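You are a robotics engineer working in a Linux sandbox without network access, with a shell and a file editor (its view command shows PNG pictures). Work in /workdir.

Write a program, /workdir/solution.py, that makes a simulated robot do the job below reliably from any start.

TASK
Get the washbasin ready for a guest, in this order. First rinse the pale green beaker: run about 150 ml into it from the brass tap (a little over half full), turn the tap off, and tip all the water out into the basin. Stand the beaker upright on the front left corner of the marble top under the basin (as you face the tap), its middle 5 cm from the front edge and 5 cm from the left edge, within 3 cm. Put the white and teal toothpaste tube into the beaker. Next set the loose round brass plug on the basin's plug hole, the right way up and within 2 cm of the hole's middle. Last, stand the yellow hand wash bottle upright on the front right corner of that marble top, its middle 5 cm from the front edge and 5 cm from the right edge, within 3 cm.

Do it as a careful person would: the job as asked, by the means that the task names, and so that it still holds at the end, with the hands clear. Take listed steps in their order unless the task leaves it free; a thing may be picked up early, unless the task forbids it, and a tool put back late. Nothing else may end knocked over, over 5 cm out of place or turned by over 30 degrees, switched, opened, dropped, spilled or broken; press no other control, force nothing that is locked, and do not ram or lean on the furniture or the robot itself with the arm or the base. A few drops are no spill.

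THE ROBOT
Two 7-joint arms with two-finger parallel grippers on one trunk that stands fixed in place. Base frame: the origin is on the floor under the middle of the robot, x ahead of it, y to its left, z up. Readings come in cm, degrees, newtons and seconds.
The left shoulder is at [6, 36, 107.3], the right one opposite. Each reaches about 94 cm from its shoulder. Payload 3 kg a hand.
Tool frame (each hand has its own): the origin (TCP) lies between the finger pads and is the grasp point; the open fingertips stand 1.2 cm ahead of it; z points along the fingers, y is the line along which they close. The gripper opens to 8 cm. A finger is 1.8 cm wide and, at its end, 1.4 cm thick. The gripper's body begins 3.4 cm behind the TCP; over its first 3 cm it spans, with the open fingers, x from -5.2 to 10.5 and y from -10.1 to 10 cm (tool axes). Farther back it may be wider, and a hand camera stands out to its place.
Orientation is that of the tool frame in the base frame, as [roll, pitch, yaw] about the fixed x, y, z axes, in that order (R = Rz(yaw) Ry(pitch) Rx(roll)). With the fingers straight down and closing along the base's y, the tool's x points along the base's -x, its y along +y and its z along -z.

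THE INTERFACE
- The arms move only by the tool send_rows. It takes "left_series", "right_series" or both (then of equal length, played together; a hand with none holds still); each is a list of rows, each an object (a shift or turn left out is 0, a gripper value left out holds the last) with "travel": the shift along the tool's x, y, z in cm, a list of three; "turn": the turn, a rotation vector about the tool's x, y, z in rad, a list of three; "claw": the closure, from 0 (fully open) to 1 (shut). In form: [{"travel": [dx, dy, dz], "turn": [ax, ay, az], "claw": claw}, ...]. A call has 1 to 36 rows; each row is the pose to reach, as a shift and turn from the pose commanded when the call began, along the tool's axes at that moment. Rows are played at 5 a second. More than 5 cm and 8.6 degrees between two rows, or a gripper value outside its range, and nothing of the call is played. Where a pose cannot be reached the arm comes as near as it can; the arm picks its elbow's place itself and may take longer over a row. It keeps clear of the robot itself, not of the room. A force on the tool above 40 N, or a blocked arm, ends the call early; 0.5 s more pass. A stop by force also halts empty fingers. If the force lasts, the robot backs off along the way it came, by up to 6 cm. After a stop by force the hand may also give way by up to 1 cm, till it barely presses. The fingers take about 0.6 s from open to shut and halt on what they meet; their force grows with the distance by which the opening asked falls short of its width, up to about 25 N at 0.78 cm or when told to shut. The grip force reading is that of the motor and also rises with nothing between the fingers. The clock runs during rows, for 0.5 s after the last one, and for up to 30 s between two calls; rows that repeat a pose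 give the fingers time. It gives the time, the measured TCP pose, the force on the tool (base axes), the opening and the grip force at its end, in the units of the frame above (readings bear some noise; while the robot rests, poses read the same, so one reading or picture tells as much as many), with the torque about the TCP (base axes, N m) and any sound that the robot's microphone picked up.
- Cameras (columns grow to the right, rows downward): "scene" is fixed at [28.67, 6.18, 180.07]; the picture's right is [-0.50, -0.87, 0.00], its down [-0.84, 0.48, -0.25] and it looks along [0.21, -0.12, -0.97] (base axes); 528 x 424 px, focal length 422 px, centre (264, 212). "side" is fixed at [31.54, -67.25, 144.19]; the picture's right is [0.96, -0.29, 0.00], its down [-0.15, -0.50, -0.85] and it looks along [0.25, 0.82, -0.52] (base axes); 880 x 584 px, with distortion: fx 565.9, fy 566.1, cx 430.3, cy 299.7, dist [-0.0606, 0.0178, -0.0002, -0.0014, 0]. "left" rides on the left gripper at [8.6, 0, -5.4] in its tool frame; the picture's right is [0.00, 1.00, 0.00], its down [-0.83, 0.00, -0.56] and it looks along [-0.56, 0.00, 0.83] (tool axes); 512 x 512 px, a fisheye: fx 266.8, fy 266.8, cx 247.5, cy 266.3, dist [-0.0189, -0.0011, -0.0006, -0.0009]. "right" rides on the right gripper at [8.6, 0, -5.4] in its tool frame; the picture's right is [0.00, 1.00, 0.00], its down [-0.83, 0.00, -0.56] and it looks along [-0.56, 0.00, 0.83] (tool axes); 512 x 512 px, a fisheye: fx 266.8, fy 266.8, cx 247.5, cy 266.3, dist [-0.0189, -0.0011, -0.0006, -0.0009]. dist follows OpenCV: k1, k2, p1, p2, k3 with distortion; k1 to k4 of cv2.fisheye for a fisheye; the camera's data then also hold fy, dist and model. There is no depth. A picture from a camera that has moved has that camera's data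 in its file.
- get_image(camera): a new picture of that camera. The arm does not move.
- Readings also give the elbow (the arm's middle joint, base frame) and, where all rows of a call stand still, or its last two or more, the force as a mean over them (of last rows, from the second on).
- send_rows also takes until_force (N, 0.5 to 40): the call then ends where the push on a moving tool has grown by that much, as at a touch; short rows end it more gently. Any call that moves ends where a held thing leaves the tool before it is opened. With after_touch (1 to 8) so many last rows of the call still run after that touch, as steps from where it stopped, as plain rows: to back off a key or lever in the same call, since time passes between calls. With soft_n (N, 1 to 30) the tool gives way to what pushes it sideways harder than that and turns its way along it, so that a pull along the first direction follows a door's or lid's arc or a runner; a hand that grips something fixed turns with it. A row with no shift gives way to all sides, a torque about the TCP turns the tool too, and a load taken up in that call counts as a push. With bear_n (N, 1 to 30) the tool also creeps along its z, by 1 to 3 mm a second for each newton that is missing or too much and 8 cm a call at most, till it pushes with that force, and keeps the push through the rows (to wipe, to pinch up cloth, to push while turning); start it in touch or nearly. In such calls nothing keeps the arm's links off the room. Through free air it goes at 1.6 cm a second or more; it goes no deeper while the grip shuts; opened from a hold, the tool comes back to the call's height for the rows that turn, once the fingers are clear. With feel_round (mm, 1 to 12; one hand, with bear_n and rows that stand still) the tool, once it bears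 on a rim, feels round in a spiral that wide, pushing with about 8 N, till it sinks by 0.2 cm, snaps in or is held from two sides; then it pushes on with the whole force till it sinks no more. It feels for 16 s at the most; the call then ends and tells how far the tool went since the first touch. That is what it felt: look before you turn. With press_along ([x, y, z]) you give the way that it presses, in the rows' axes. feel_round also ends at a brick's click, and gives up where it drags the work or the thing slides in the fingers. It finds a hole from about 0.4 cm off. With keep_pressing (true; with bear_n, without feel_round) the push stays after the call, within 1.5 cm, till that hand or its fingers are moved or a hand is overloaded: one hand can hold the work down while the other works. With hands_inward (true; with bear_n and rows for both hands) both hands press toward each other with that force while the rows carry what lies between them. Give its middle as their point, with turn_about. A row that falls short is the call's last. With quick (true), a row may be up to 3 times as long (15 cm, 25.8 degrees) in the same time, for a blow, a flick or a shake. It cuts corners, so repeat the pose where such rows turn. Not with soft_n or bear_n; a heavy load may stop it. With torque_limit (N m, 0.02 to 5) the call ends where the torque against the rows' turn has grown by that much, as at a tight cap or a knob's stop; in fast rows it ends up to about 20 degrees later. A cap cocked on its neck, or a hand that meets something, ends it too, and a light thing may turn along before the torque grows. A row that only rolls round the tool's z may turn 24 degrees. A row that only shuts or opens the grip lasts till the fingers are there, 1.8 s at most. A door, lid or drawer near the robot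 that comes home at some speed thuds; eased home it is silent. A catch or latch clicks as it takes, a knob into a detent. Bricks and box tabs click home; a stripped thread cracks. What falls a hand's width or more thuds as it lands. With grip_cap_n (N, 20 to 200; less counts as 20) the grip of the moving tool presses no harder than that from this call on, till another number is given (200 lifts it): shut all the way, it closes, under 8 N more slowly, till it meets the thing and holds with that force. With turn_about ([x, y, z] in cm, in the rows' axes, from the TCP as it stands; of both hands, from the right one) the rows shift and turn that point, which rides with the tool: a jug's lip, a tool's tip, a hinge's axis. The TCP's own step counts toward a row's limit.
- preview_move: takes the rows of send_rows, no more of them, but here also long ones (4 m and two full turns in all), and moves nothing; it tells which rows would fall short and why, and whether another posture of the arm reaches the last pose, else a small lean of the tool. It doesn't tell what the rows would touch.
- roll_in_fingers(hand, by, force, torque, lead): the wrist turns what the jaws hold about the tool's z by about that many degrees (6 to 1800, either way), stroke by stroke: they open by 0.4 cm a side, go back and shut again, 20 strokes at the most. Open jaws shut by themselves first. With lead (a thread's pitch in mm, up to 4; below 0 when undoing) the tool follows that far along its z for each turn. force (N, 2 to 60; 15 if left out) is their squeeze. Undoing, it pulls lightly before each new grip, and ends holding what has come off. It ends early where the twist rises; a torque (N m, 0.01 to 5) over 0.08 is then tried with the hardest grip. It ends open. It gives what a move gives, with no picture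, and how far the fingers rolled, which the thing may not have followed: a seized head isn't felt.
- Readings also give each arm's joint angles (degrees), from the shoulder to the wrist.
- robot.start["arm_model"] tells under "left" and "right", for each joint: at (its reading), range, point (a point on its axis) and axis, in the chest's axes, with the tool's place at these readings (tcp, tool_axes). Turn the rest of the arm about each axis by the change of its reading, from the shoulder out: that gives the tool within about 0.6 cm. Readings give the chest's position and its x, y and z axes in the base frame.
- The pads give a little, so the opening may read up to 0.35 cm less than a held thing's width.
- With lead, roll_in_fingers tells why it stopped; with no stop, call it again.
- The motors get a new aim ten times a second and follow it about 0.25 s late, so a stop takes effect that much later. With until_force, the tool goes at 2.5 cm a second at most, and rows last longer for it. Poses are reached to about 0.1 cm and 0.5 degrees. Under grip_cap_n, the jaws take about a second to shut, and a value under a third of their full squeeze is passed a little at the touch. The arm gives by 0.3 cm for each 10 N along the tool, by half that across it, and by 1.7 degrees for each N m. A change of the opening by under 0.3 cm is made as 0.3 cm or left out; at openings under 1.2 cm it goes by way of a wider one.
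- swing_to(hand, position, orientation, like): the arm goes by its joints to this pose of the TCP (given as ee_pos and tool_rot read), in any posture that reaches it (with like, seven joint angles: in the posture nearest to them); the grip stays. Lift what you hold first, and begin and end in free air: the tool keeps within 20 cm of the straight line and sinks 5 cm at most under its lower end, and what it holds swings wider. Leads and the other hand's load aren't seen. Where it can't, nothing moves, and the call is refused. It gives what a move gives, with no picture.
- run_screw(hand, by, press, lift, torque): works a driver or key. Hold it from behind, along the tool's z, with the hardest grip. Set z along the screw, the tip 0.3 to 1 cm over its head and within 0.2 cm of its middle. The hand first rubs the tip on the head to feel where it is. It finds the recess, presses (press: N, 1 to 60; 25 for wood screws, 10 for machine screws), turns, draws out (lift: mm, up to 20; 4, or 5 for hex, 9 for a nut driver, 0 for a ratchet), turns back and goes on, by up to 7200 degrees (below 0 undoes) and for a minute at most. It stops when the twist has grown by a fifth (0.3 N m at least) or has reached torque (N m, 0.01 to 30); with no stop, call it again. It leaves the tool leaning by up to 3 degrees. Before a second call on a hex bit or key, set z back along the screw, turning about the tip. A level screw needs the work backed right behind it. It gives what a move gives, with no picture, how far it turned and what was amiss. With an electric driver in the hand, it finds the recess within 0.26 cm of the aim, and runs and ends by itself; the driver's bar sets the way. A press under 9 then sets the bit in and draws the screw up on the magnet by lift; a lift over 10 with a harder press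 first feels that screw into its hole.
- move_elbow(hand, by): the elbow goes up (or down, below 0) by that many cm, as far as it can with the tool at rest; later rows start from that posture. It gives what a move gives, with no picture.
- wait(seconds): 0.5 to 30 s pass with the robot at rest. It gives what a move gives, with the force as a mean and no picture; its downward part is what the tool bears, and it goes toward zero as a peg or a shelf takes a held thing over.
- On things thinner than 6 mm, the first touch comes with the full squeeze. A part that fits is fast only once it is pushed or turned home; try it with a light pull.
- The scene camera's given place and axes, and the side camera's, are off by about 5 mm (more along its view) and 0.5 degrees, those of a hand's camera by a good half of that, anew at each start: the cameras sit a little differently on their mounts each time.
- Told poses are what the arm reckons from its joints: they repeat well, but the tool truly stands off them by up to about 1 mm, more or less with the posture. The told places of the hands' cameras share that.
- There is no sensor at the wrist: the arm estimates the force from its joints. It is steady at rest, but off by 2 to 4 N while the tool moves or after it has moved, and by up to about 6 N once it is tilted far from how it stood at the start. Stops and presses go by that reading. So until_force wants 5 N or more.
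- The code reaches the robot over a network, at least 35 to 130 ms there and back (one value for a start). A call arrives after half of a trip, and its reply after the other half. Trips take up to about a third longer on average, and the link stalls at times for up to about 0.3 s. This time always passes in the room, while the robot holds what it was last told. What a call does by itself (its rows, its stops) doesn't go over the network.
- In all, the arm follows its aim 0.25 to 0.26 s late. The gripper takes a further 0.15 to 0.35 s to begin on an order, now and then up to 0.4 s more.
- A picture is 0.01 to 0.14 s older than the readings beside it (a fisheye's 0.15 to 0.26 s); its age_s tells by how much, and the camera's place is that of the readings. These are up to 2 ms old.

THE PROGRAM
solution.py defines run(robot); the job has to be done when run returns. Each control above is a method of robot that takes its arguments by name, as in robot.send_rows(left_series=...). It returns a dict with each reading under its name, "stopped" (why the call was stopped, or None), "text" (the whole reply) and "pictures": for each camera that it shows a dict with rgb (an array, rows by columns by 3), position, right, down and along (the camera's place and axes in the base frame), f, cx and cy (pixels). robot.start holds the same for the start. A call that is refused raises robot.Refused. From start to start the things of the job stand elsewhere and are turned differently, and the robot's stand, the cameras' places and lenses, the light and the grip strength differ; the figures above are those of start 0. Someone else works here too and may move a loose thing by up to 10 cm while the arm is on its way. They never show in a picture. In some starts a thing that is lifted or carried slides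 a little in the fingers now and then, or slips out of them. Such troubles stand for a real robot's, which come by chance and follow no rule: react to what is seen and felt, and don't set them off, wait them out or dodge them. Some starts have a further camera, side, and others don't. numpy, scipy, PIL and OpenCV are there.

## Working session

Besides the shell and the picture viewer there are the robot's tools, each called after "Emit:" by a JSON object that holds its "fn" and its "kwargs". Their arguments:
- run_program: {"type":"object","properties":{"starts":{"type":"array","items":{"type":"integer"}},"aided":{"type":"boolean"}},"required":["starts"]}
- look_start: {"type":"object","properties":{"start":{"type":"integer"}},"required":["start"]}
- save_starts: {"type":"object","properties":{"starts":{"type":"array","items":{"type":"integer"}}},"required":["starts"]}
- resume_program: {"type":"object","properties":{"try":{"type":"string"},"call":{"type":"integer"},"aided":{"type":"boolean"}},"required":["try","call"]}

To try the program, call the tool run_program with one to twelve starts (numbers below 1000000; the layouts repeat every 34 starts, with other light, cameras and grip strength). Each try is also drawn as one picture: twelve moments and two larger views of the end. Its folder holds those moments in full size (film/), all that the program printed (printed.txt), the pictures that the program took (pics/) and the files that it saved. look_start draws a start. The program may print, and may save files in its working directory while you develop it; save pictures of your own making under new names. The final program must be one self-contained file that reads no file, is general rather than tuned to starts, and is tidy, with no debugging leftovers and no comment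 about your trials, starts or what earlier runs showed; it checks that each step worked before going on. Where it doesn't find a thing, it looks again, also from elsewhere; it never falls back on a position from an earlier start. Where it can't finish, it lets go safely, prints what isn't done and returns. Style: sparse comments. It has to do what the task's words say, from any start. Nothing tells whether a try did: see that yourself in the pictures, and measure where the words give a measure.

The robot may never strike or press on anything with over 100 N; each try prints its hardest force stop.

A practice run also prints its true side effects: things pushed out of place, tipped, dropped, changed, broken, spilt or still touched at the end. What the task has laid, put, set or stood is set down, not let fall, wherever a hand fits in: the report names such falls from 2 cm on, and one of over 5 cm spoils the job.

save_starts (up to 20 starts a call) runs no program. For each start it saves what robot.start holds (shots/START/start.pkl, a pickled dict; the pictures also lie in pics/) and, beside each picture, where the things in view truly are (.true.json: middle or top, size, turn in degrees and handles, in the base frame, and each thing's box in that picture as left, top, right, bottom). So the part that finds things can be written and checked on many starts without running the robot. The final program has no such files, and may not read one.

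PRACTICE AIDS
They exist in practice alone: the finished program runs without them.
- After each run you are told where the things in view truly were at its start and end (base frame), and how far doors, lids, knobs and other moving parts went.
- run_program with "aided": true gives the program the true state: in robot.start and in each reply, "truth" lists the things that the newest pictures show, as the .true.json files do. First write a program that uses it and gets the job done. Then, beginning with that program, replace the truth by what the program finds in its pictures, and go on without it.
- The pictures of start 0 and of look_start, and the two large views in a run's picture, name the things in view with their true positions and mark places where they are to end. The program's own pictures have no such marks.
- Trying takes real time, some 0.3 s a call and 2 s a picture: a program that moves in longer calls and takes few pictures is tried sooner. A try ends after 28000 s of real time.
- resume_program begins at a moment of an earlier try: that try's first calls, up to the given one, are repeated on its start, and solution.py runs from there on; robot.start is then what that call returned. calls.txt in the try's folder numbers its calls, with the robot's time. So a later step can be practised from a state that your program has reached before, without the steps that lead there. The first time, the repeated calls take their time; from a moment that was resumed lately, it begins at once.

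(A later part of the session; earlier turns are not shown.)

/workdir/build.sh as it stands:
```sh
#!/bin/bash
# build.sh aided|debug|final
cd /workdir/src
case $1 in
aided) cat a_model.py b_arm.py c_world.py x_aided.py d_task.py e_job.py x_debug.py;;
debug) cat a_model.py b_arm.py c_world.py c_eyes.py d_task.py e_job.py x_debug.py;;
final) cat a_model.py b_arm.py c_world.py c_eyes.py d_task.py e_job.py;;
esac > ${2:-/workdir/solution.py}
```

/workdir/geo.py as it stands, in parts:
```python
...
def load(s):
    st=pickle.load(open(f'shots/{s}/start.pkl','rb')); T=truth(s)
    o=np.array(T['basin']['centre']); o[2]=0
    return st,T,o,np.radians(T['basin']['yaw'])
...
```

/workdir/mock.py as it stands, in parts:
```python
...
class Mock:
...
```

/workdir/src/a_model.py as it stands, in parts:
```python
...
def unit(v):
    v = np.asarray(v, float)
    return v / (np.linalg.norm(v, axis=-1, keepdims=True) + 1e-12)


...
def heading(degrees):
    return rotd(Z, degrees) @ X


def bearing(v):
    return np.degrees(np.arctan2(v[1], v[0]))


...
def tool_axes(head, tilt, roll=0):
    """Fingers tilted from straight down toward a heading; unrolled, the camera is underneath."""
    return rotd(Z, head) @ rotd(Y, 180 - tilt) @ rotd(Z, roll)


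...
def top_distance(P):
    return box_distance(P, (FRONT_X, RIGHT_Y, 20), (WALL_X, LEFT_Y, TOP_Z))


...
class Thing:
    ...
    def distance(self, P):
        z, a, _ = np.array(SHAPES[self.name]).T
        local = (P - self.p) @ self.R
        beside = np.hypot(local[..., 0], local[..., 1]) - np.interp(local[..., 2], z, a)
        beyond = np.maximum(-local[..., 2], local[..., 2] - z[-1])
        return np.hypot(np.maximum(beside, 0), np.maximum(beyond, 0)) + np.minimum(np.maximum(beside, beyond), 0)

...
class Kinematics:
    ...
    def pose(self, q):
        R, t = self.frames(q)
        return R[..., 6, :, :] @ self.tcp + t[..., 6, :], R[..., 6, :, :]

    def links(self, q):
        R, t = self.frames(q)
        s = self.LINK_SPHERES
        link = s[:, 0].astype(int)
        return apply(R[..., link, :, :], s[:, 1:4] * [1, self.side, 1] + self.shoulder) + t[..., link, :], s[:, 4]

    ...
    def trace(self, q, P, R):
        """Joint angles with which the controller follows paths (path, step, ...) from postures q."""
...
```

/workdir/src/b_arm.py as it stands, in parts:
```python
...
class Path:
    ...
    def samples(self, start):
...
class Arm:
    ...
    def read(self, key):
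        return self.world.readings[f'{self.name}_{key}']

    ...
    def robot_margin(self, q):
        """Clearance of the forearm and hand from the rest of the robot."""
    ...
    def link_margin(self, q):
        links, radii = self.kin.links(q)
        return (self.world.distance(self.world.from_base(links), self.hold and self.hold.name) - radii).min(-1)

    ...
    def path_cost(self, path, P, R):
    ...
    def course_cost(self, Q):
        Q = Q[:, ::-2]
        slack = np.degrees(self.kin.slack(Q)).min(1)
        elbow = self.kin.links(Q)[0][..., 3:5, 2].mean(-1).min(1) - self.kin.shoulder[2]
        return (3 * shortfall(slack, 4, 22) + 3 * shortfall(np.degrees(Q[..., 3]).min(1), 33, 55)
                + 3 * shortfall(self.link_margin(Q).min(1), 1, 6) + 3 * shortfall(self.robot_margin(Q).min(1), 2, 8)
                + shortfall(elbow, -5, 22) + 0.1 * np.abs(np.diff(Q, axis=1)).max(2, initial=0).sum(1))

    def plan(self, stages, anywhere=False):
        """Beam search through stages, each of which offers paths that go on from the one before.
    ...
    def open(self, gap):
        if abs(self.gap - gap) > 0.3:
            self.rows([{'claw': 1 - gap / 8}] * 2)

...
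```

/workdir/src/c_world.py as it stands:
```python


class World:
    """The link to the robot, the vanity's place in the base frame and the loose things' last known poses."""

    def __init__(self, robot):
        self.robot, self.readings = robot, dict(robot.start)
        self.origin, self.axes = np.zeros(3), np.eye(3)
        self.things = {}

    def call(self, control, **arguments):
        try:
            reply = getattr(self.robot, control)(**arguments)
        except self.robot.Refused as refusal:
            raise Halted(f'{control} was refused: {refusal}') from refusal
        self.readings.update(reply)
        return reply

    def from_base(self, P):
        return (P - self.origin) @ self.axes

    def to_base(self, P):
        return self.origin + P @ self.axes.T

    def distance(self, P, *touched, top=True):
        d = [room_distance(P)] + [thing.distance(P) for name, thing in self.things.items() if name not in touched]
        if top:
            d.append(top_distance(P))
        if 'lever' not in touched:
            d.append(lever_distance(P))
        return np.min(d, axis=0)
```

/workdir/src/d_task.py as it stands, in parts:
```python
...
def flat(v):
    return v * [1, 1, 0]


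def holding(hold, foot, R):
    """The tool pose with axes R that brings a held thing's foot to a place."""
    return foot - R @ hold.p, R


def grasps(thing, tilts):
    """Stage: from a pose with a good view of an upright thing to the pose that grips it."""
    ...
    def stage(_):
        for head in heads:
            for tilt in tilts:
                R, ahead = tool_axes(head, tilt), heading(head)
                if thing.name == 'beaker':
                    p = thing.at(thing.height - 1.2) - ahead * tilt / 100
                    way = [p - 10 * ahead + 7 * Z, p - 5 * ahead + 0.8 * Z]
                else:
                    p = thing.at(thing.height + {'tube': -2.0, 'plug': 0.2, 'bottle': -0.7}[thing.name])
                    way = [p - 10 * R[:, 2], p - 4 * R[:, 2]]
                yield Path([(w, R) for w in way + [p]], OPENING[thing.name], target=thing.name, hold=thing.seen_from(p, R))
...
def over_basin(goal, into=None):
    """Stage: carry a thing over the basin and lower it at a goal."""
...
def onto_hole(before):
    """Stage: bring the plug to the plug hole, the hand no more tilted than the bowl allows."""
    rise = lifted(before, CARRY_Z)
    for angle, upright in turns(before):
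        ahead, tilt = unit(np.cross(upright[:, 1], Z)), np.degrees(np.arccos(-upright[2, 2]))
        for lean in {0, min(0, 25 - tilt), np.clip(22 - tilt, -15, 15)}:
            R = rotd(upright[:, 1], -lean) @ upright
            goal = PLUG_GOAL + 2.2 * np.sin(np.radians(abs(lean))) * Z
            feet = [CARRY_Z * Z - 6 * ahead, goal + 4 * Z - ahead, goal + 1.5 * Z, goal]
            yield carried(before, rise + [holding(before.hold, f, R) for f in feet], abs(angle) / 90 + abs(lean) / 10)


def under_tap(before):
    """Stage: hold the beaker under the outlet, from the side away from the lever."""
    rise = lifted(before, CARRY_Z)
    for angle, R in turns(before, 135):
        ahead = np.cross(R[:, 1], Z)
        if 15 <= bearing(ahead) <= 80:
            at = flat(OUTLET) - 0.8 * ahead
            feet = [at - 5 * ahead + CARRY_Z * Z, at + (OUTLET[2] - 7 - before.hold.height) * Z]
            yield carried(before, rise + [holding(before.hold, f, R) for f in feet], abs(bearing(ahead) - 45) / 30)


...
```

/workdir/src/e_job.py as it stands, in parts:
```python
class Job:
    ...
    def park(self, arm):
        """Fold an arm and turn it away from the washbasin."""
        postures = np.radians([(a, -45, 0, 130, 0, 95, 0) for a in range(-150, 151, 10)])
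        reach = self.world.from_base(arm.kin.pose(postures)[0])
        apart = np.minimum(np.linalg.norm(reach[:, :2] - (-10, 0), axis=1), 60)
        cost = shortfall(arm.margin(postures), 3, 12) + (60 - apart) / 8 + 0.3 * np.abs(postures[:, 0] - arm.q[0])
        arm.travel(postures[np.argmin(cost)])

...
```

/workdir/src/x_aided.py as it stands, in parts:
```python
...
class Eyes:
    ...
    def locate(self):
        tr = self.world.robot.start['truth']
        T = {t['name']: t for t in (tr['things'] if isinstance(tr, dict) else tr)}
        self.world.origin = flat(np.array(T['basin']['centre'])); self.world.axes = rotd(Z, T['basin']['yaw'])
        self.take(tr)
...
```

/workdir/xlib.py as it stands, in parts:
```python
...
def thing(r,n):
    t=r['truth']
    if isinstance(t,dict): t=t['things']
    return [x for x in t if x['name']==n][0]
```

```bash
cd /workdir; (python3 mock.py $(seq 0 2 33) > /tmp/m1.txt 2>&1 & python3 mock.py $(seq 1 2 33) > /tmp/m2.txt 2>&1; wait); sort -n /tmp/m1.txt /tmp/m2.txt | cut -c1-220
```

```text
0  18s calls 114 r22.28 r22.28 r18.13 l2.85 r12.11 r6.70 r0.76 r0.29 r7.14 r6.25 r1.94 r0.77  
1  7s calls 35 r26.26 r26.26 r18.92 l3.23 f TROUBLE the right arm finds no free way 
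2  20s calls 23 r12.40 r12.40 r8.76 l4.71 TROUBLE the left arm finds no free route 
3  2s calls 26 f l1.04 l0.16 f TROUBLE the right arm finds no free way 
4  18s calls 38 r13.66 r13.66 r10.89 l3.21 f TROUBLE the right arm finds no free way 
5  23s calls 119 r26.49 r26.49 r21.46 l2.79 r15.12 r8.35 r1.15 r0.49 r6.41 r4.58 r2.41 r1.22  
6  18s calls 22 r11.98 r11.98 r8.00 l4.58 TROUBLE the left arm finds no free route 
7  22s calls 114 r17.71 r17.71 r14.77 l3.03 r11.17 r7.89 r0.62 r0.19 r6.59 r5.69 r0.43 r0.12  
8  16s calls 111 r26.22 r26.22 r18.87 l3.27 r13.61 r8.95 r0.63 r0.25 r5.75 r4.84 r2.26 r1.06  
9  2s calls 30 f l1.94 l0.68 f TROUBLE the right arm finds no free way 
10  2s calls 29 f l2.05 l0.81 f TROUBLE the right arm finds no free way 
11  7s calls 35 r26.32 r26.32 r18.97 l3.23 f TROUBLE the right arm finds no free way 
12  16s calls 93 r21.51 r21.51 r17.68 l2.74 r12.73 r8.70 r0.74 r0.19 r6.69 r5.86 f TROUBLE the right arm finds no free way 
13  23s calls 116 r17.89 r17.89 r15.32 l2.91 r11.62 r8.07 r0.62 r0.19 r7.05 r6.29 r2.41 r0.66  
14  14s calls 23 r25.78 r25.78 r19.74 l3.69 TROUBLE the left arm finds no free route 
15  27s calls 92 r19.66 r19.66 r14.93 l3.08 r11.78 r8.01 r0.82 r0.33 r7.31 r6.39 f TROUBLE the right arm finds no free way 
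16  21s calls 90 r11.92 r11.92 r7.76 l3.84 r3.82 r0.89 r0.66 r0.21 r5.60 r4.51 f TROUBLE the right arm finds no free way 
17  26s calls 118 r17.12 r17.12 r13.65 l3.11 r11.03 r8.58 r0.81 r0.31 r5.41 r4.27 r0.48 r0.13  
18  23s calls 107 r8.81 r8.81 r6.89 l3.21 r4.35 r1.85 r0.56 r0.22 r5.17 r4.73 r0.50 r0.17  
19  27s calls 120 r21.41 r21.41 r14.98 l2.75 r10.95 r8.45 r0.82 r0.37 r5.37 r4.27 r0.62 r0.27  
20  11s calls 6 r26.21 r26.21 TROUBLE the right arm finds no free route 
21  7s calls 35 r26.24 r26.24 r18.89 l3.22 f TROUBLE the right arm finds no free way 
22  28s calls 114 r18.90 r18.90 r14.85 l2.70 r11.38 r8.89 r0.81 r0.37 r7.28 r6.41 r1.17 r0.57  
23  18s calls 114 f l0.91 l0.13 r27.36 r21.42 l2.69 r14.41 r7.37 r0.76 r0.25 r5.06 r4.17 f TROUBLE the right arm finds no free way 
24  16s calls 135 f l2.07 l1.28 r31.09 r24.39 l2.57 r19.34 r11.34 r0.85 r0.32 r7.19 r6.38 r1.37 r0.70  
25  13s calls 24 r25.67 r25.67 r19.60 l3.67 TROUBLE the left arm finds no free route 
26  23s calls 25 r12.02 r12.02 r8.16 l3.91 TROUBLE the left arm finds no free route 
27  24s calls 111 r10.93 r10.93 r7.36 l3.08 r4.21 r1.77 r0.56 r0.22 r6.72 r5.83 r0.73 r0.19  
28  25s calls 114 r6.79 r6.79 r5.23 l4.62 r3.13 r0.80 r0.68 r0.18 r5.49 r4.14 r3.71 r1.47  
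29  27s calls 114 r25.62 r25.62 r18.84 l2.61 r12.96 r8.73 r0.81 r0.31 r5.71 r4.68 r3.63 r1.04  
30  22s calls 90 r11.90 r11.90 r7.75 l3.84 r3.81 r0.89 r0.66 r0.21 r5.60 r4.54 f TROUBLE the right arm finds no free way 
31  23s calls 110 r8.82 r8.82 r6.90 l3.21 r4.36 r1.85 r0.56 r0.22 r6.12 r5.48 r0.45 r0.24  
32  21s calls 113 r10.18 r10.18 r7.49 l2.72 r4.83 r2.32 r0.53 r0.22 r6.87 r6.01 r0.94 r0.31  
33  22s calls 122 r27.57 r27.57 r20.62 l3.61 r12.25 r7.00 r0.72 r0.20 r5.14 r4.07 r1.75 r0.49  
```

```bash
cd /workdir; python3 - <<'E'
s=open('src/d_task.py').read()
s=s.replace('''def holding(''','''def pointing(R):
    """The level direction toward which the fingers lean."""
    return unit(flat(R[:, 2]) - 0.01 * flat(R[:, 0]))


def holding(''')
s=s.replace("""                R, ahead = tool_axes(head, tilt), heading(head)
                if thing.name == 'beaker':
                    p = thing.at(thing.height - 1.2) - ahead * tilt / 100
""","""                R, ahead = tool_axes(head, tilt, 180 * (tilt > 65)), heading(head)
                if thing.name == 'beaker':
                    p = thing.at(thing.height - (2.2 if tilt > 85 else 1.2)) - ahead * min(tilt / 100, 0.5)
""")
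s=s.replace("unit(np.cross(upright[:, 1], Z))","pointing(upright)").replace("np.cross(R[:, 1], Z)","pointing(R)")
s=s.replace("if 15 <= bearing(ahead) <= 80:","if -10 <= bearing(ahead) <= 80:")
open('src/d_task.py','w').write(s)
E
cat > dbg.py <<'E'
from mock import *
def explain(arm,plan):
    q=plan.first; pose=plan.paths[0].poses[0] if np.abs(q-arm.q).max()>1e-6 else arm.pose
    print('total %.1f'%plan.cost)
    for path in plan.paths:
        P,R=path.samples(pose); pose=path.poses[-1]
        Q,ok=arm.kin.trace(q[None],arm.world.to_base(P)[None],(arm.world.axes@R)[None]); Q=Q[0]; q=Q[-1]
        hand,r=arm.hand(P,R,path.gap); t=(path.target,path.load and path.load.name)
        sl=np.degrees(np.minimum(Q-arm.kin.limits[:,0],arm.kin.limits[:,1]-Q)).min(0)
        print('  head %4.0f tilt %3.0f own %.1f pc %.1f around %.1f top %.1f | slack %.0f(j%d) q4 %.0f link %.1f robot %.1f elbow %.0f cc %.1f'%(S.bearing(S.pointing(R[-1])),np.degrees(np.arccos(-R[-1][2,2])),path.cost,arm.path_cost(path,P,R),(arm.world.distance(hand,*t,top=False)-r).min(),(S.top_distance(hand)-r).min(),sl.min(),sl.argmin()+1,np.degrees(Q[:,3].min()),arm.link_margin(Q).min(),arm.robot_margin(Q).min(),arm.kin.links(Q)[0][:,3:5,2].mean(-1).min()-107.3,arm.course_cost(Q[None])[0]),np.degrees(q).round().astype(int))
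def setup(n,edit=None):
    with contextlib.redirect_stdout(io.StringIO()):
        j=S.Job(Mock(n,edit)); j.eyes.locate(); j.park(j.left); j.park(j.right)
    return j
S.Arm.plan=S._plan0
E
cat > t3.py <<'E'
from dbg import *
for n,e in ((5,None),(3,{'beaker':(-17.6,14.2)}),(18,None),(2,{'beaker':(-17.6,14.2)})):
    j=setup(n,e); print('start',n,np.degrees(j.left.q).round(),j.left.pose[0])
    for tilts in((42,),(50,),(72,),(90,)):
        try: explain(j.right,j.right.plan([S.grasps(j.things['beaker'],tilts),S.under_tap,S.tipping,S.over_basin(S.BEAKER_GOAL),S.letting_go],True))
        except S.Trouble: print(tilts,'none')
E
python3 t3.py
```

```text
start 5 [-50. -45.   0. 130.   0.  95.   0.] [-30.24  59.44 126.34]
total 25.3
  head   13 tilt  42 own 0.0 pc 1.1 around 1.1 top 6.4 | slack 7(j7) q4 123 link 4.9 robot 9.0 elbow -1 cc 3.0 [  -6   90   82  123 -135   94  105]
  head   -2 tilt  42 own 1.6 pc 4.0 around 0.4 top 6.4 | slack 9(j2) q4 123 link 4.9 robot 11.4 elbow -1 cc 2.4 [ -38   88   97  130 -127   96   90]
  head   13 tilt  42 own 0.2 pc 2.7 around 0.4 top 15.0 | slack 9(j2) q4 100 link 4.3 robot 18.1 elbow 1 cc 2.6 [ -50   89   97  146 -126   88   83]
  head   13 tilt  42 own 0.0 pc 2.3 around 0.5 top 6.4 | slack 10(j2) q4 123 link 5.6 robot 11.8 elbow -0 cc 2.1 [  -6   88   81  123 -134   93  106]
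  head   13 tilt  42 own 0.0 pc 2.0 around 0.6 top 6.4 | slack 9(j7) q4 123 link 5.6 robot 10.7 elbow -0 cc 2.3 [  -5   85   92  133 -123  105  110]
total 22.7
  head   13 tilt  50 own 0.0 pc 0.4 around 1.6 top 6.0 | slack 7(j7) q4 125 link 3.6 robot 7.7 elbow -2 cc 3.6 [  -6   91   80  125 -144   98  107]
  head   -2 tilt  50 own 1.6 pc 2.2 around 1.5 top 6.0 | slack 8(j2) q4 125 link 3.6 robot 10.6 elbow -2 cc 3.4 [ -38   90   95  133 -137   97   92]
  head   13 tilt  50 own 1.2 pc 1.7 around 1.6 top 15.6 | slack 8(j2) q4 108 link 6.7 robot 16.9 elbow 1 cc 2.7 [ -51   90  100  149 -131   90   84]
  head   13 tilt  50 own 0.0 pc 1.4 around 0.9 top 5.6 | slack 9(j2) q4 125 link 4.1 robot 11.0 elbow -1 cc 2.7 [  -6   90   80  125 -143   97  107]
  head   13 tilt  50 own 0.0 pc 1.1 around 1.1 top 5.6 | slack 9(j7) q4 125 link 4.1 robot 10.4 elbow -1 cc 2.9 [  -4   87   91  136 -133  111  110]
total 4.7
  head   13 tilt  72 own 0.0 pc 0.0 around 2.4 top 5.5 | slack 40(j4) q4 122 link 9.6 robot 7.6 elbow 21 cc 0.0 [  43   37   29  122 -120   73  -31]
  head   13 tilt  72 own 1.1 pc 1.8 around 1.4 top 5.5 | slack 22(j5) q4 122 link 6.7 robot 11.1 elbow 21 cc 0.1 [  19   11   18  133 -142   42  -26]
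  head   -2 tilt  72 own 0.2 pc 0.9 around 1.4 top 16.9 | slack 22(j5) q4 109 link 6.6 robot 18.6 elbow 25 cc 0.5 [  25    4   24  144 -115   56  -32]
  head   13 tilt  72 own 0.2 pc 0.5 around 1.7 top 5.2 | slack 30(j4) q4 122 link 8.5 robot 11.5 elbow 21 cc 0.1 [  43   37   29  122 -121   72  -31]
  head   13 tilt  72 own 0.0 pc 0.2 around 1.9 top 5.2 | slack 41(j4) q4 122 link 9.0 robot 8.3 elbow 21 cc 0.0 [  43   21   37  133 -107   73  -34]
(90,) none
start 3 [-30. -45.   0. 130.   0.  95.   0.] [-28.56  56.51 126.36]
total 28.7
  head    6 tilt  42 own 0.0 pc 0.7 around 1.4 top 6.4 | slack 6(j2) q4 133 link 3.4 robot 11.2 elbow -3 cc 4.0 [ -21   93   82  133 -138   98  105]
  head   -9 tilt  42 own 1.8 pc 4.2 around 0.4 top 6.4 | slack 6(j2) q4 126 link 3.4 robot 14.5 elbow -3 cc 4.0 [ -41   93   97  126 -130   98   88]
  head    6 tilt  42 own 0.2 pc 2.7 around 0.4 top 15.0 | slack 4(j2) q4 98 link 4.1 robot 19.4 elbow -2 cc 4.1 [ -55   94   97  144 -129   91   81]
  head    6 tilt  42 own 0.0 pc 0.5 around 1.5 top 6.4 | slack 5(j2) q4 125 link 3.8 robot 15.7 elbow -2 cc 4.0 [ -15   92   83  125 -136   96  104]
  head    6 tilt  42 own 0.0 pc 0.4 around 1.7 top 6.4 | slack 7(j2) q4 125 link 3.8 robot 15.1 elbow -2 cc 3.5 [ -13   90   94  136 -126  109  109]
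total 27.7
  head    6 tilt  50 own 0.0 pc 0.6 around 1.5 top 6.5 | slack 6(j2) q4 135 link 2.6 robot 10.2 elbow -3 cc 4.8 [ -20   93   80  135 -147  101  107]
  head   -9 tilt  50 own 1.8 pc 2.5 around 1.4 top 6.5 | slack 6(j2) q4 130 link 2.6 robot 13.9 elbow -3 cc 4.7 [ -42   93   95  130 -139   99   90]
  head    6 tilt  50 own 1.2 pc 1.7 around 1.6 top 15.6 | slack 5(j2) q4 106 link 6.3 robot 18.3 elbow -1 cc 3.8 [ -55   93  100  147 -134   92   81]
  head    6 tilt  50 own 0.0 pc 0.1 around 2.0 top 5.8 | slack 6(j2) q4 128 link 2.8 robot 15.2 elbow -3 cc 4.5 [ -14   93   80  128 -146  100  106]
  head    6 tilt  50 own 0.0 pc 0.0 around 2.2 top 5.8 | slack 6(j2) q4 128 link 2.8 robot 14.2 elbow -3 cc 4.3 [ -11   91   92  138 -136  114  109]
total 4.5
  head   -9 tilt  72 own 0.0 pc 0.0 around 2.5 top 6.0 | slack 44(j4) q4 125 link 10.4 robot 8.7 elbow 18 cc 0.0 [  20   46   49  125 -115   95  -32]
  head    6 tilt  72 own 1.3 pc 2.0 around 1.4 top 6.0 | slack 22(j5) q4 125 link 6.7 robot 12.6 elbow 18 cc 0.2 [ -23   22   55  131 -142   49  -38]
  head   -9 tilt  72 own 0.2 pc 0.9 around 1.4 top 16.9 | slack 22(j5) q4 106 link 6.6 robot 19.6 elbow 22 cc 0.5 [ -20   11   63  142 -117   62  -35]
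  head    6 tilt  72 own 0.2 pc 0.2 around 2.3 top 5.3 | slack 32(j4) q4 125 link 8.5 robot 13.1 elbow 18 cc 0.1 [  16   47   50  125 -130   85  -37]
  head    6 tilt  72 own 0.0 pc 0.0 around 2.3 top 5.3 | slack 34(j5) q4 125 link 9.1 robot 13.1 elbow 18 cc 0.1 [  12   33   64  136 -115   87  -38]
(90,) none
start 18 [-40. -45.   0. 130.   0.  95.   0.] [-41.55  50.78 126.35]
total 9.5
  head  -30 tilt  42 own 0.0 pc 0.4 around 1.7 top 4.5 | slack 16(j7) q4 55 link 10.8 robot 10.3 elbow 5 cc 0.8 [ 69  68 -24  55 -23  61 101]
  head   30 tilt  42 own 0.5 pc 2.9 around 0.4 top 4.5 | slack 18(j7) q4 52 link 8.0 robot 15.3 elbow 5 cc 0.8 [ 21  33   7 104 -25   1  21]
  head   45 tilt  42 own 0.2 pc 2.7 around 0.4 top 15.0 | slack 30(j6) q4 103 link 5.3 robot 15.3 elbow 20 cc 0.4 [ -4  29  33 119 -23  -3  -1]
  head    0 tilt  42 own 0.5 pc 0.5 around 2.3 top 6.4 | slack 26(j7) q4 92 link 7.7 robot 12.3 elbow 14 cc 0.3 [ 79  51 -31  92 -34  23  93]
  head    0 tilt  42 own 0.0 pc 0.0 around 2.6 top 6.4 | slack 23(j7) q4 92 link 10.7 robot 8.3 elbow 14 cc 0.1 [ 91  35 -34 105 -38  31  96]
total 8.8
  head  -30 tilt  50 own 0.0 pc 0.4 around 1.7 top 3.0 | slack 15(j7) q4 54 link 10.6 robot 9.1 elbow 3 cc 1.0 [ 75  72 -35  54 -19  61 102]
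  head   15 tilt  50 own 1.0 pc 1.4 around 1.6 top 3.0 | slack 17(j7) q4 52 link 4.6 robot 12.6 elbow 3 cc 1.1 [ 55  38 -34 103 -46  -6  69]
  head    0 tilt  50 own 1.2 pc 1.7 around 1.6 top 15.6 | slack 27(j6) q4 51 link 4.6 robot 14.7 elbow 6 cc 0.8 [ 86  29 -58 118 -50   8  89]
  head    0 tilt  50 own 0.0 pc 0.0 around 2.7 top 5.8 | slack 18(j7) q4 94 link 11.3 robot 9.0 elbow 12 cc 0.4 [ 88  56 -42  94 -37  20 101]
  head    0 tilt  50 own 0.0 pc 0.0 around 2.7 top 5.8 | slack 17(j7) q4 94 link 11.3 robot 4.4 elbow 12 cc 1.5 [102  41 -47 107 -40  27 102]
total 8.2
  head  -15 tilt  72 own 0.0 pc 2.2 around 0.5 top 4.4 | slack 36(j2) q4 68 link 10.3 robot 7.4 elbow 7 cc 0.4 [ 64  63  -7  68 -80  64 -53]
  head   15 tilt  72 own 1.0 pc 2.6 around 0.8 top 4.4 | slack 19(j5) q4 67 link 6.7 robot 16.0 elbow 7 cc 0.5 [  44   34  -15   97 -145   22  -20]
  head    0 tilt  72 own 0.2 pc 0.9 around 1.4 top 16.9 | slack 19(j5) q4 81 link 6.6 robot 18.3 elbow 17 cc 0.7 [  57   24  -19  116 -118   39  -33]
  head    0 tilt  72 own 0.0 pc 0.0 around 2.6 top 5.3 | slack 46(j5) q4 90 link 8.5 robot 14.1 elbow 14 cc 0.2 [ 68  51 -10  90 -96  52 -40]
  head    0 tilt  72 own 0.0 pc 0.0 around 2.7 top 5.3 | slack 48(j2) q4 90 link 12.6 robot 7.5 elbow 14 cc 0.1 [ 74  35  -7 104 -92  59 -44]
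(90,) none
start 2 [-130.  -45.    0.  130.    0.   95.    0.] [-13.11  81.49 126.34]
total 12.4
  head    6 tilt  42 own 0.0 pc 0.7 around 1.4 top 6.4 | slack 10(j4) q4 145 link 9.9 robot 7.6 elbow 15 cc 1.6 [ -24   57   72  145 -137   46   99]
  head   21 tilt  42 own 0.8 pc 3.2 around 0.4 top 6.4 | slack 20(j7) q4 113 link 8.0 robot 9.0 elbow 11 cc 0.4 [-30  66  76 113 -88  29  23]
  head    6 tilt  42 own 0.2 pc 2.7 around 0.4 top 15.0 | slack 33(j2) q4 113 link 4.1 robot 11.5 elbow 11 cc 0.7 [ -42   53   79  129 -105   27   57]
  head    6 tilt  42 own 0.0 pc 0.5 around 1.5 top 6.4 | slack 14(j7) q4 129 link 9.4 robot 8.1 elbow 17 cc 0.8 [ -13   51   69  140 -134   44  105]
  head    6 tilt  42 own 0.0 pc 0.4 around 1.7 top 6.4 | slack 13(j7) q4 140 link 9.4 robot 8.1 elbow 17 cc 0.8 [ -39   40   97  157 -121   40  104]
total 11.7
  head    6 tilt  50 own 0.0 pc 0.6 around 1.5 top 6.5 | slack 6(j4) q4 148 link 10.6 robot 6.1 elbow 10 cc 3.0 [ -28   68   72  148 -151   55   99]
  head   21 tilt  50 own 0.8 pc 1.5 around 1.4 top 6.5 | slack 13(j5) q4 114 link 5.6 robot 7.9 elbow 8 cc 1.3 [ -31   72   77  114 -101   23   30]
  head    6 tilt  50 own 1.2 pc 1.7 around 1.6 top 15.6 | slack 27(j2) q4 114 link 5.6 robot 10.4 elbow 8 cc 0.5 [ -47   60   86  131 -115   29   62]
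  head    6 tilt  50 own 0.0 pc 0.1 around 2.0 top 5.8 | slack 13(j7) q4 131 link 9.7 robot 6.9 elbow 13 cc 1.1 [ -18   62   71  144 -148   54  106]
  head    6 tilt  50 own 0.0 pc 0.0 around 2.2 top 5.8 | slack 13(j7) q4 144 link 9.7 robot 6.9 elbow 13 cc 1.1 [ -38   55   94  161 -135   55  104]
total 14.4
  head  -24 tilt  72 own 0.0 pc 0.0 around 3.7 top 5.7 | slack 16(j4) q4 147 link 10.4 robot 2.2 elbow 22 cc 3.2 [  14   39   57  147 -135   88  -30]
  head   -9 tilt  72 own 1.8 pc 2.5 around 1.4 top 5.7 | slack 4(j5) q4 120 link 6.7 robot 8.7 elbow 21 cc 3.0 [ -19   43   65  120 -160   40  -52]
  head  -24 tilt  72 own 0.2 pc 0.9 around 1.4 top 16.9 | slack 4(j5) q4 114 link 6.6 robot 9.4 elbow 21 cc 2.7 [ -27   28   74  139 -144   57  -43]
  head   -9 tilt  72 own 0.2 pc 0.2 around 2.7 top 5.3 | slack 15(j5) q4 139 link 8.3 robot 8.4 elbow 22 cc 0.6 [  13   38   55  146 -149   78  -32]
  head   -9 tilt  72 own 0.0 pc 0.0 around 3.3 top 5.3 | slack 14(j4) q4 146 link 10.0 robot 7.0 elbow 22 cc 0.7 [ -16   14   96  160 -129   67  -27]
(90,) none
```

```bash
cd /workdir; ls -la . src runs; cat build.sh; wc -l src/*; cat src/a_model.py
```

```text
.:
total 92
drwxr-xr-x  9 agent agent 4096 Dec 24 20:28 .
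drwxr-xr-x 22 root  root  4096 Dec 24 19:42 ..
drwxr-xr-x  2 agent agent 4096 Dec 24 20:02 __pycache__
-rwxr-xr-x  1 agent agent  344 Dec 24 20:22 build.sh
-rw-r--r--  1 agent agent 1245 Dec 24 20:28 dbg.py
-rw-r--r--  1 agent agent 1738 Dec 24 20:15 fitik.py
-rw-r--r--  1 agent agent 3073 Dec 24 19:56 geo.py
-rw-r--r--  1 agent agent 1311 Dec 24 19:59 kin.py
-rw-r--r--  1 agent agent 3858 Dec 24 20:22 mock.py
-rw-r--r--  1 agent agent  785 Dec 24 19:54 mont.py
drwxr-xr-x  2 agent agent 4096 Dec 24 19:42 pics
drwxr-xr-x  4 agent agent 4096 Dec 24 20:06 runs
drwxr-xr-x 36 agent agent 4096 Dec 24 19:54 shots
-rw-r--r--  1 agent agent 1214 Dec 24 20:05 solution.py
drwxr-xr-x  3 agent agent 4096 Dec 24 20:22 src
drwxr-xr-x  3 agent agent 4096 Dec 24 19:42 start0
-rw-r--r--  1 agent agent 1818 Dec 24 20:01 surv.py
-rw-r--r--  1 agent agent  841 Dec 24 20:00 t1.py
-rw-r--r--  1 agent agent  441 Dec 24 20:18 t2.py
-rw-r--r--  1 agent agent  424 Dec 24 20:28 t3.py
-rw-r--r--  1 agent agent  719 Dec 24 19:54 tab.py
drwxr-xr-x  2 agent agent 4096 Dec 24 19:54 v
-rw-r--r--  1 agent agent 2100 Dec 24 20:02 xlib.py

runs:
total 16
drwxr-xr-x 4 agent agent 4096 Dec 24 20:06 .
drwxr-xr-x 9 agent agent 4096 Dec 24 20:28 ..
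drwxr-xr-x 4 agent agent 4096 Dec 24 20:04 003_start0
drwxr-xr-x 4 agent agent 4096 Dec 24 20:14 004_start0

src:
total 64
drwxr-xr-x 3 agent agent  4096 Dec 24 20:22 .
drwxr-xr-x 9 agent agent  4096 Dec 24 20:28 ..
drwxr-xr-x 2 agent agent  4096 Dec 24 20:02 __pycache__
-rw-r--r-- 1 agent agent 10668 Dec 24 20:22 a_model.py
-rw-r--r-- 1 agent agent 11702 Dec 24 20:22 b_arm.py
-rw-r--r-- 1 agent agent  1066 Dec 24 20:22 c_world.py
-rw-r--r-- 1 agent agent  7120 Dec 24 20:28 d_task.py
-rw-r--r-- 1 agent agent  5188 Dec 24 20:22 e_job.py
-rw-r--r-- 1 agent agent  1227 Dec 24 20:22 x_aided.py
-rw-r--r-- 1 agent agent  2394 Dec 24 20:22 x_debug.py
#!/bin/bash
# build.sh aided|debug|final
cd /workdir/src
case $1 in
aided) cat a_model.py b_arm.py c_world.py x_aided.py d_task.py e_job.py x_debug.py;;
debug) cat a_model.py b_arm.py c_world.py c_eyes.py d_task.py e_job.py x_debug.py;;
final) cat a_model.py b_arm.py c_world.py c_eyes.py d_task.py e_job.py;;
esac > ${2:-/workdir/solution.py}
      0 src/__pycache__
    258 src/a_model.py
    249 src/b_arm.py
     31 src/c_world.py
    165 src/d_task.py
    125 src/e_job.py
     22 src/x_aided.py
     39 src/x_debug.py
    889 total
from dataclasses import dataclass, field

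import cv2
import numpy as np
from scipy import ndimage
from scipy.optimize import least_squares
from scipy.sparse.csgraph import dijkstra
from scipy.spatial.transform import Rotation

# Lengths are in cm. The work is planned in the vanity frame: origin on the floor under the
# plug hole, x toward the wall with the tap, y to the left as one faces the tap, z up.
TOP_Z = 76.6
FRONT_X, WALL_X = -21.2, 19.6
RIGHT_Y, LEFT_Y = -23.85, 22.85
RIM_R, RIM_Z = 17.8, 91.2
HOLE_Z = 78.7
OUTLET = np.array([2.7, -1.6, 105.3])
SPOUT = np.array([[19.6, -1.6, 112.2], [7.7, -1.6, 112.2], [5.2, -1.6, 111.5],
                  [3.4, -1.6, 109.7], [2.7, -1.6, 107.2], [2.7, -1.6, 106.2]])
LEVER_PIVOT = np.array([15.6, 7.9, 111.4])
BASIN_PROFILE = np.array([[0, 76.6], [12.5, 76.6], [15.5, 78.2], [16.9, 80.8], [17.35, 84], [17.8, 91.2],
                          [16.6, 91.2], [16.2, 85], [14.8, 82], [12, 80.2], [8, 79.3], [3.4, 78.7], [0, 78.7]])
X, Y, Z = np.eye(3)


def unit(v):
    v = np.asarray(v, float)
    return v / (np.linalg.norm(v, axis=-1, keepdims=True) + 1e-12)


def rot(axis, angle):
    x, y, z = unit(axis)
    k = np.array([[0, -z, y], [z, 0, -x], [-y, x, 0]])
    angle = np.asarray(angle, float)[..., None, None]
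    return np.eye(3) + np.sin(angle) * k + (1 - np.cos(angle)) * (k @ k)


def rotd(axis, degrees):
    return rot(axis, np.radians(degrees))


def apply(R, v):
    return np.einsum('...ij,...j->...i', R, v)


def rotvec(R):
    return Rotation.from_matrix(R).as_rotvec()


def heading(degrees):
    return rotd(Z, degrees) @ X


def bearing(v):
    return np.degrees(np.arctan2(v[1], v[0]))


def wrap(degrees):
    return (degrees + 180) % 360 - 180


def tool_axes(head, tilt, roll=0):
    """Fingers tilted from straight down toward a heading; unrolled, the camera is underneath."""
    return rotd(Z, head) @ rotd(Y, 180 - tilt) @ rotd(Z, roll)


def segment_distance(P, a, b):
    a, b = np.asarray(a, float), np.asarray(b, float)
    t = np.clip((P - a) @ (b - a) / ((b - a) @ (b - a) + 1e-12), 0, 1)
    d = P - a - t[..., None] * (b - a)
    return np.sqrt(np.einsum('...i,...i', d, d))


def box_distance(P, lo, hi):
    x, y, z = (np.maximum(lo[i] - P[..., i], P[..., i] - hi[i]) for i in range(3))
    outside = np.sqrt(np.maximum(x, 0) ** 2 + np.maximum(y, 0) ** 2 + np.maximum(z, 0) ** 2)
    return outside + np.minimum(np.maximum(np.maximum(x, y), z), 0)


def basin_field():
    outline = np.vstack([BASIN_PROFILE[:-1], BASIN_PROFILE[-2:0:-1] * [-1, 1]])
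    solid = np.zeros((700, 800), np.uint8)
    cv2.fillPoly(solid, [np.round((outline - [0, 55]) * 10).astype(np.int32)], 1)
    return (ndimage.distance_transform_edt(1 - solid) - ndimage.distance_transform_edt(solid)) / 10


BASIN_FIELD = basin_field()


def basin_distance(P):
    at = [(P[..., 2] - 55) * 10, np.hypot(P[..., 0], P[..., 1]) * 10]
    return ndimage.map_coordinates(BASIN_FIELD, at, order=1, mode='nearest')


def top_distance(P):
    return box_distance(P, (FRONT_X, RIGHT_Y, 20), (WALL_X, LEFT_Y, TOP_Z))


def spout_distance(P):
    return np.min([segment_distance(P, a, b) for a, b in zip(SPOUT, SPOUT[1:])], axis=0) - 1.2


def lever_distance(P):
    return segment_distance(P, LEVER_PIVOT, LEVER_PIVOT - 7.5 * Z) - 0.6


def room_distance(P):
    """Distance from points to the fixed furniture, without the marble top and the tap's lever."""
    d = [WALL_X - P[..., 0], 95 - P[..., 1], basin_distance(P), spout_distance(P),
         box_distance(P, (12.5, -25, 127), (30, 23, 220)),  # mirror
         box_distance(P, (18, -200, 122.5), (30, 200, 126.5)),  # ledge
         box_distance(P, (9, -80, 40), (30, -37, 83.5)),  # towel rail
         box_distance(P, (-42, -200, 0), (30, -78, 105)),  # next cabinet
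         segment_distance(P, (1, 73.5, 0), (1, 73.5, 104)) - 15,  # vase
         segment_distance(P, (16, 7.9, 112.2), (22, 7.9, 112.2)) - 2.8]  # knob
    return np.min(d, axis=0)


def hand_spheres(side, gap):
    """Spheres (x, y, z, radius) that cover a gripper, in its tool frame."""
    s = [(0, f * (gap / 2 + y), z, r) for f in (-1, 1)
         for y, z, r in ((0.7, 0.45, 0.85), (0.8, -0.7, 0.95), (1.4, -1.9, 1.05), (1.6, -3, 1.05))]
    s += [(0, y, -5.3, 2.0) for y in np.linspace(-8.3, 8.3, 9)]
    s += [(0, y, -8.0, 2.9) for y in np.linspace(-7.3, 7.3, 7)]
    s += [(-3.7, 0, -7.2, 1.9), (-3.7, 0, -9.2, 1.9)]
    s += [(9.1, 0, -6.4, 2.0), (6.5, 0, -7.6, 1.2), (4.3, 0, -8.5, 1.2)]
    s += [(x, -side * y, -12.3, 2.2) for x in (-1.5, 1.5) for y in (4.5, 7.5)]
    s += [(0, 0, -13, 4.6)]
    return np.array(s, float)


# Rings (height, half width, half thickness) that outline each loose thing.
SHAPES = {
    'beaker': [(0, 3.25, 3.25), (0.5, 3.5, 3.5), (8.8, 3.55, 3.55)],
    'tube': [(0, 1.65, 1.65), (2.5, 1.8, 1.8), (16.5, 2.8, 0.1)],
    'plug': [(0, 2.2, 2.2), (0.8, 2.7, 2.7), (1.2, 2.7, 2.7), (3.0, 0.9, 0.9)],
    'bottle': [(0, 2.3, 2.3), (0.4, 2.4, 2.4), (13, 2.4, 2.4), (17.1, 1.25, 1.25)],
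}


@dataclass
class Thing:
    """A loose thing: the middle of its foot and its axes."""
    name: str
    p: np.ndarray
    R: np.ndarray = field(default_factory=lambda: np.eye(3))

    @property
    def height(self):
        return SHAPES[self.name][-1][0]

    def at(self, height):
        return self.p + height * self.R[:, 2]

    def skin(self, around=10, pitch=2.0):
        z, a, b = np.array(SHAPES[self.name]).T
        levels = np.union1d(z, np.arange(pitch, z[-1], pitch))[:, None]
        t = np.linspace(0, 2 * np.pi, around, endpoint=False)
        rings = np.stack([np.interp(levels, z, a) * np.cos(t), np.interp(levels, z, b) * np.sin(t), levels + 0 * t], -1)
        return self.p + rings.reshape(-1, 3) @ self.R.T

    def distance(self, P):
        z, a, _ = np.array(SHAPES[self.name]).T
        local = (P - self.p) @ self.R
        beside = np.hypot(local[..., 0], local[..., 1]) - np.interp(local[..., 2], z, a)
        beyond = np.maximum(-local[..., 2], local[..., 2] - z[-1])
        return np.hypot(np.maximum(beside, 0), np.maximum(beyond, 0)) + np.minimum(np.maximum(beside, beyond), 0)

    def seen_from(self, p, R):
        return Thing(self.name, (self.p - p) @ R, R.T @ self.R)

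    def carried_to(self, p, R):
        return Thing(self.name, p + R @ self.p, R @ self.R)


class Kinematics:
    """Forward and closed-form inverse kinematics of one arm, in the robot's base frame."""

    # link, x, y, z, radius: from the shoulder, with the right arm stretched upward
    LINK_SPHERES = np.array([
        (1, 0, 0, 8, 8), (1, 0, 0, 16, 6.5), (2, 2, 0, 24, 7), (2, 8.25, -5, 31.6, 7), (3, 8.25, 5, 31.6, 7),
        (3, 2, 0, 39, 7), (4, 0, 0, 46, 6.2), (4, 0, 2, 53, 6.2), (4, 0, 7, 59, 4.6), (4, 0, 8.5, 64, 4.2),
        (4, 0, 7, 70, 6), (5, 0, 0, 70, 5.5), (5, -5, 0, 69, 5), (5, -8.8, 0, 66, 4.8), (5, -8.8, 0, 72, 5)])

    def __init__(self, model, chest):
        self.limits = np.radians(model['range'])
        self.axis, self.point = unit(model['axis']), np.array(model['point']) + chest
        R, t = self.frames(-np.radians(model['at']))
        self.axis, self.point = np.round(apply(R, self.axis)), apply(R, self.point) + t
        self.tcp = R[6] @ (np.array(model['tcp']) + chest) + t[6]
        self.side = self.axis[0, 2]
        self.shoulder = self.point[0]

    def frames(self, q):
        R, t, Rs, ts = np.eye(3), np.zeros(3), [], []
        for i in range(7):
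            turn = rot(self.axis[i], q[..., i])
            t = t + apply(R, self.point[i] - turn @ self.point[i])
            R = R @ turn
            Rs.append(R)
            ts.append(t)
        return np.stack(Rs, -3), np.stack(ts, -2)

    def pose(self, q):
        R, t = self.frames(q)
        return R[..., 6, :, :] @ self.tcp + t[..., 6, :], R[..., 6, :, :]

    def links(self, q):
        R, t = self.frames(q)
        s = self.LINK_SPHERES
        link = s[:, 0].astype(int)
        return apply(R[..., link, :, :], s[:, 1:4] * [1, self.side, 1] + self.shoulder) + t[..., link, :], s[:, 4]

    def slack(self, q):
        return np.minimum(q - self.limits[:, 0], self.limits[:, 1] - q).min(-1)

    def trace(self, q, P, R):
        """Joint angles with which the controller follows paths (path, step, ...) from postures q."""
        course, sound = [], np.ones(len(q), bool)
        for i in range(P.shape[1]):
            before = q
            for _ in range(2):
                F, t = self.frames(q)
                axis, p = apply(F, self.axis), F[:, 6] @ self.tcp + t[:, 6]
                J = np.concatenate([np.cross(axis, p[:, None] - apply(F, self.point) - t) / 100, axis], -1)
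                miss = np.concatenate([(P[:, i] - p) / 100, np.cross(F[:, 6], R[:, i], axis=1).sum(2) / 2], -1)
                q = q + (J @ np.linalg.solve(J.transpose(0, 2, 1) @ J + 1e-5 * np.eye(6), miss[..., None]))[..., 0]
            sound &= (np.abs(miss).max(1) < 0.01) & (np.abs(q - before).max(1) < 0.3)
            course.append(q)
        return np.stack(course, 1), sound

    def postures(self, p, R, step=3.0):
        """Joint angles that reach a pose, sampled over the last joint."""
        upper, fore = self.point[3] - self.shoulder, self.point[4] - self.point[3]
        q7 = np.arange(*self.limits[6], np.radians(step))
        R6 = R @ rot(self.axis[6], -q7)
        offset = self.tcp - self.point[4]
        wrist = p - R[:, 2] * offset[2] - R6[:, :, 0] * offset[0] - self.shoulder
        lu, lf = np.linalg.norm(upper), np.linalg.norm(fore)
        found = []
        with np.errstate(invalid='ignore'):
            q4 = (np.arctan2(upper[0], upper[2]) - np.arctan2(fore[0], fore[2])
                  + np.arccos(((wrist ** 2).sum(1) - lu ** 2 - lf ** 2) / (2 * lu * lf)))
            u = -apply(rot(Y, -q4), upper) - fore
            v = -apply(R6.transpose(0, 2, 1), wrist)
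            for flip in (1, -1):
                q6 = flip * np.arccos(u[:, 2] / np.hypot(v[:, 0], v[:, 2])) - np.arctan2(v[:, 0], v[:, 2])
                m = apply(rot(Y, q6), v)
                q5 = np.arctan2(u[:, 1], u[:, 0]) - np.arctan2(m[:, 1], m[:, 0])
                R3 = R6 @ rot(Y, -q6) @ rot(Z, -q5) @ rot(Y, -q4)
                for lean in (1, -1):
                    q1 = np.arctan2(lean * R3[:, 1, 2], lean * R3[:, 0, 2])
                    q3 = np.arctan2(lean * R3[:, 2, 1], -lean * R3[:, 2, 0])
                    q2 = lean * np.arccos(R3[:, 2, 2])
                    found.append(np.stack([self.side * q1, q2, self.side * q3, q4, self.side * q5, q6, q7], 1))
            q = np.concatenate(found)
            q = (q - self.limits[:, 0]) % (2 * np.pi) + self.limits[:, 0]
            return q[self.slack(q) > 0]wc: src/__pycache__: Is a directory
```

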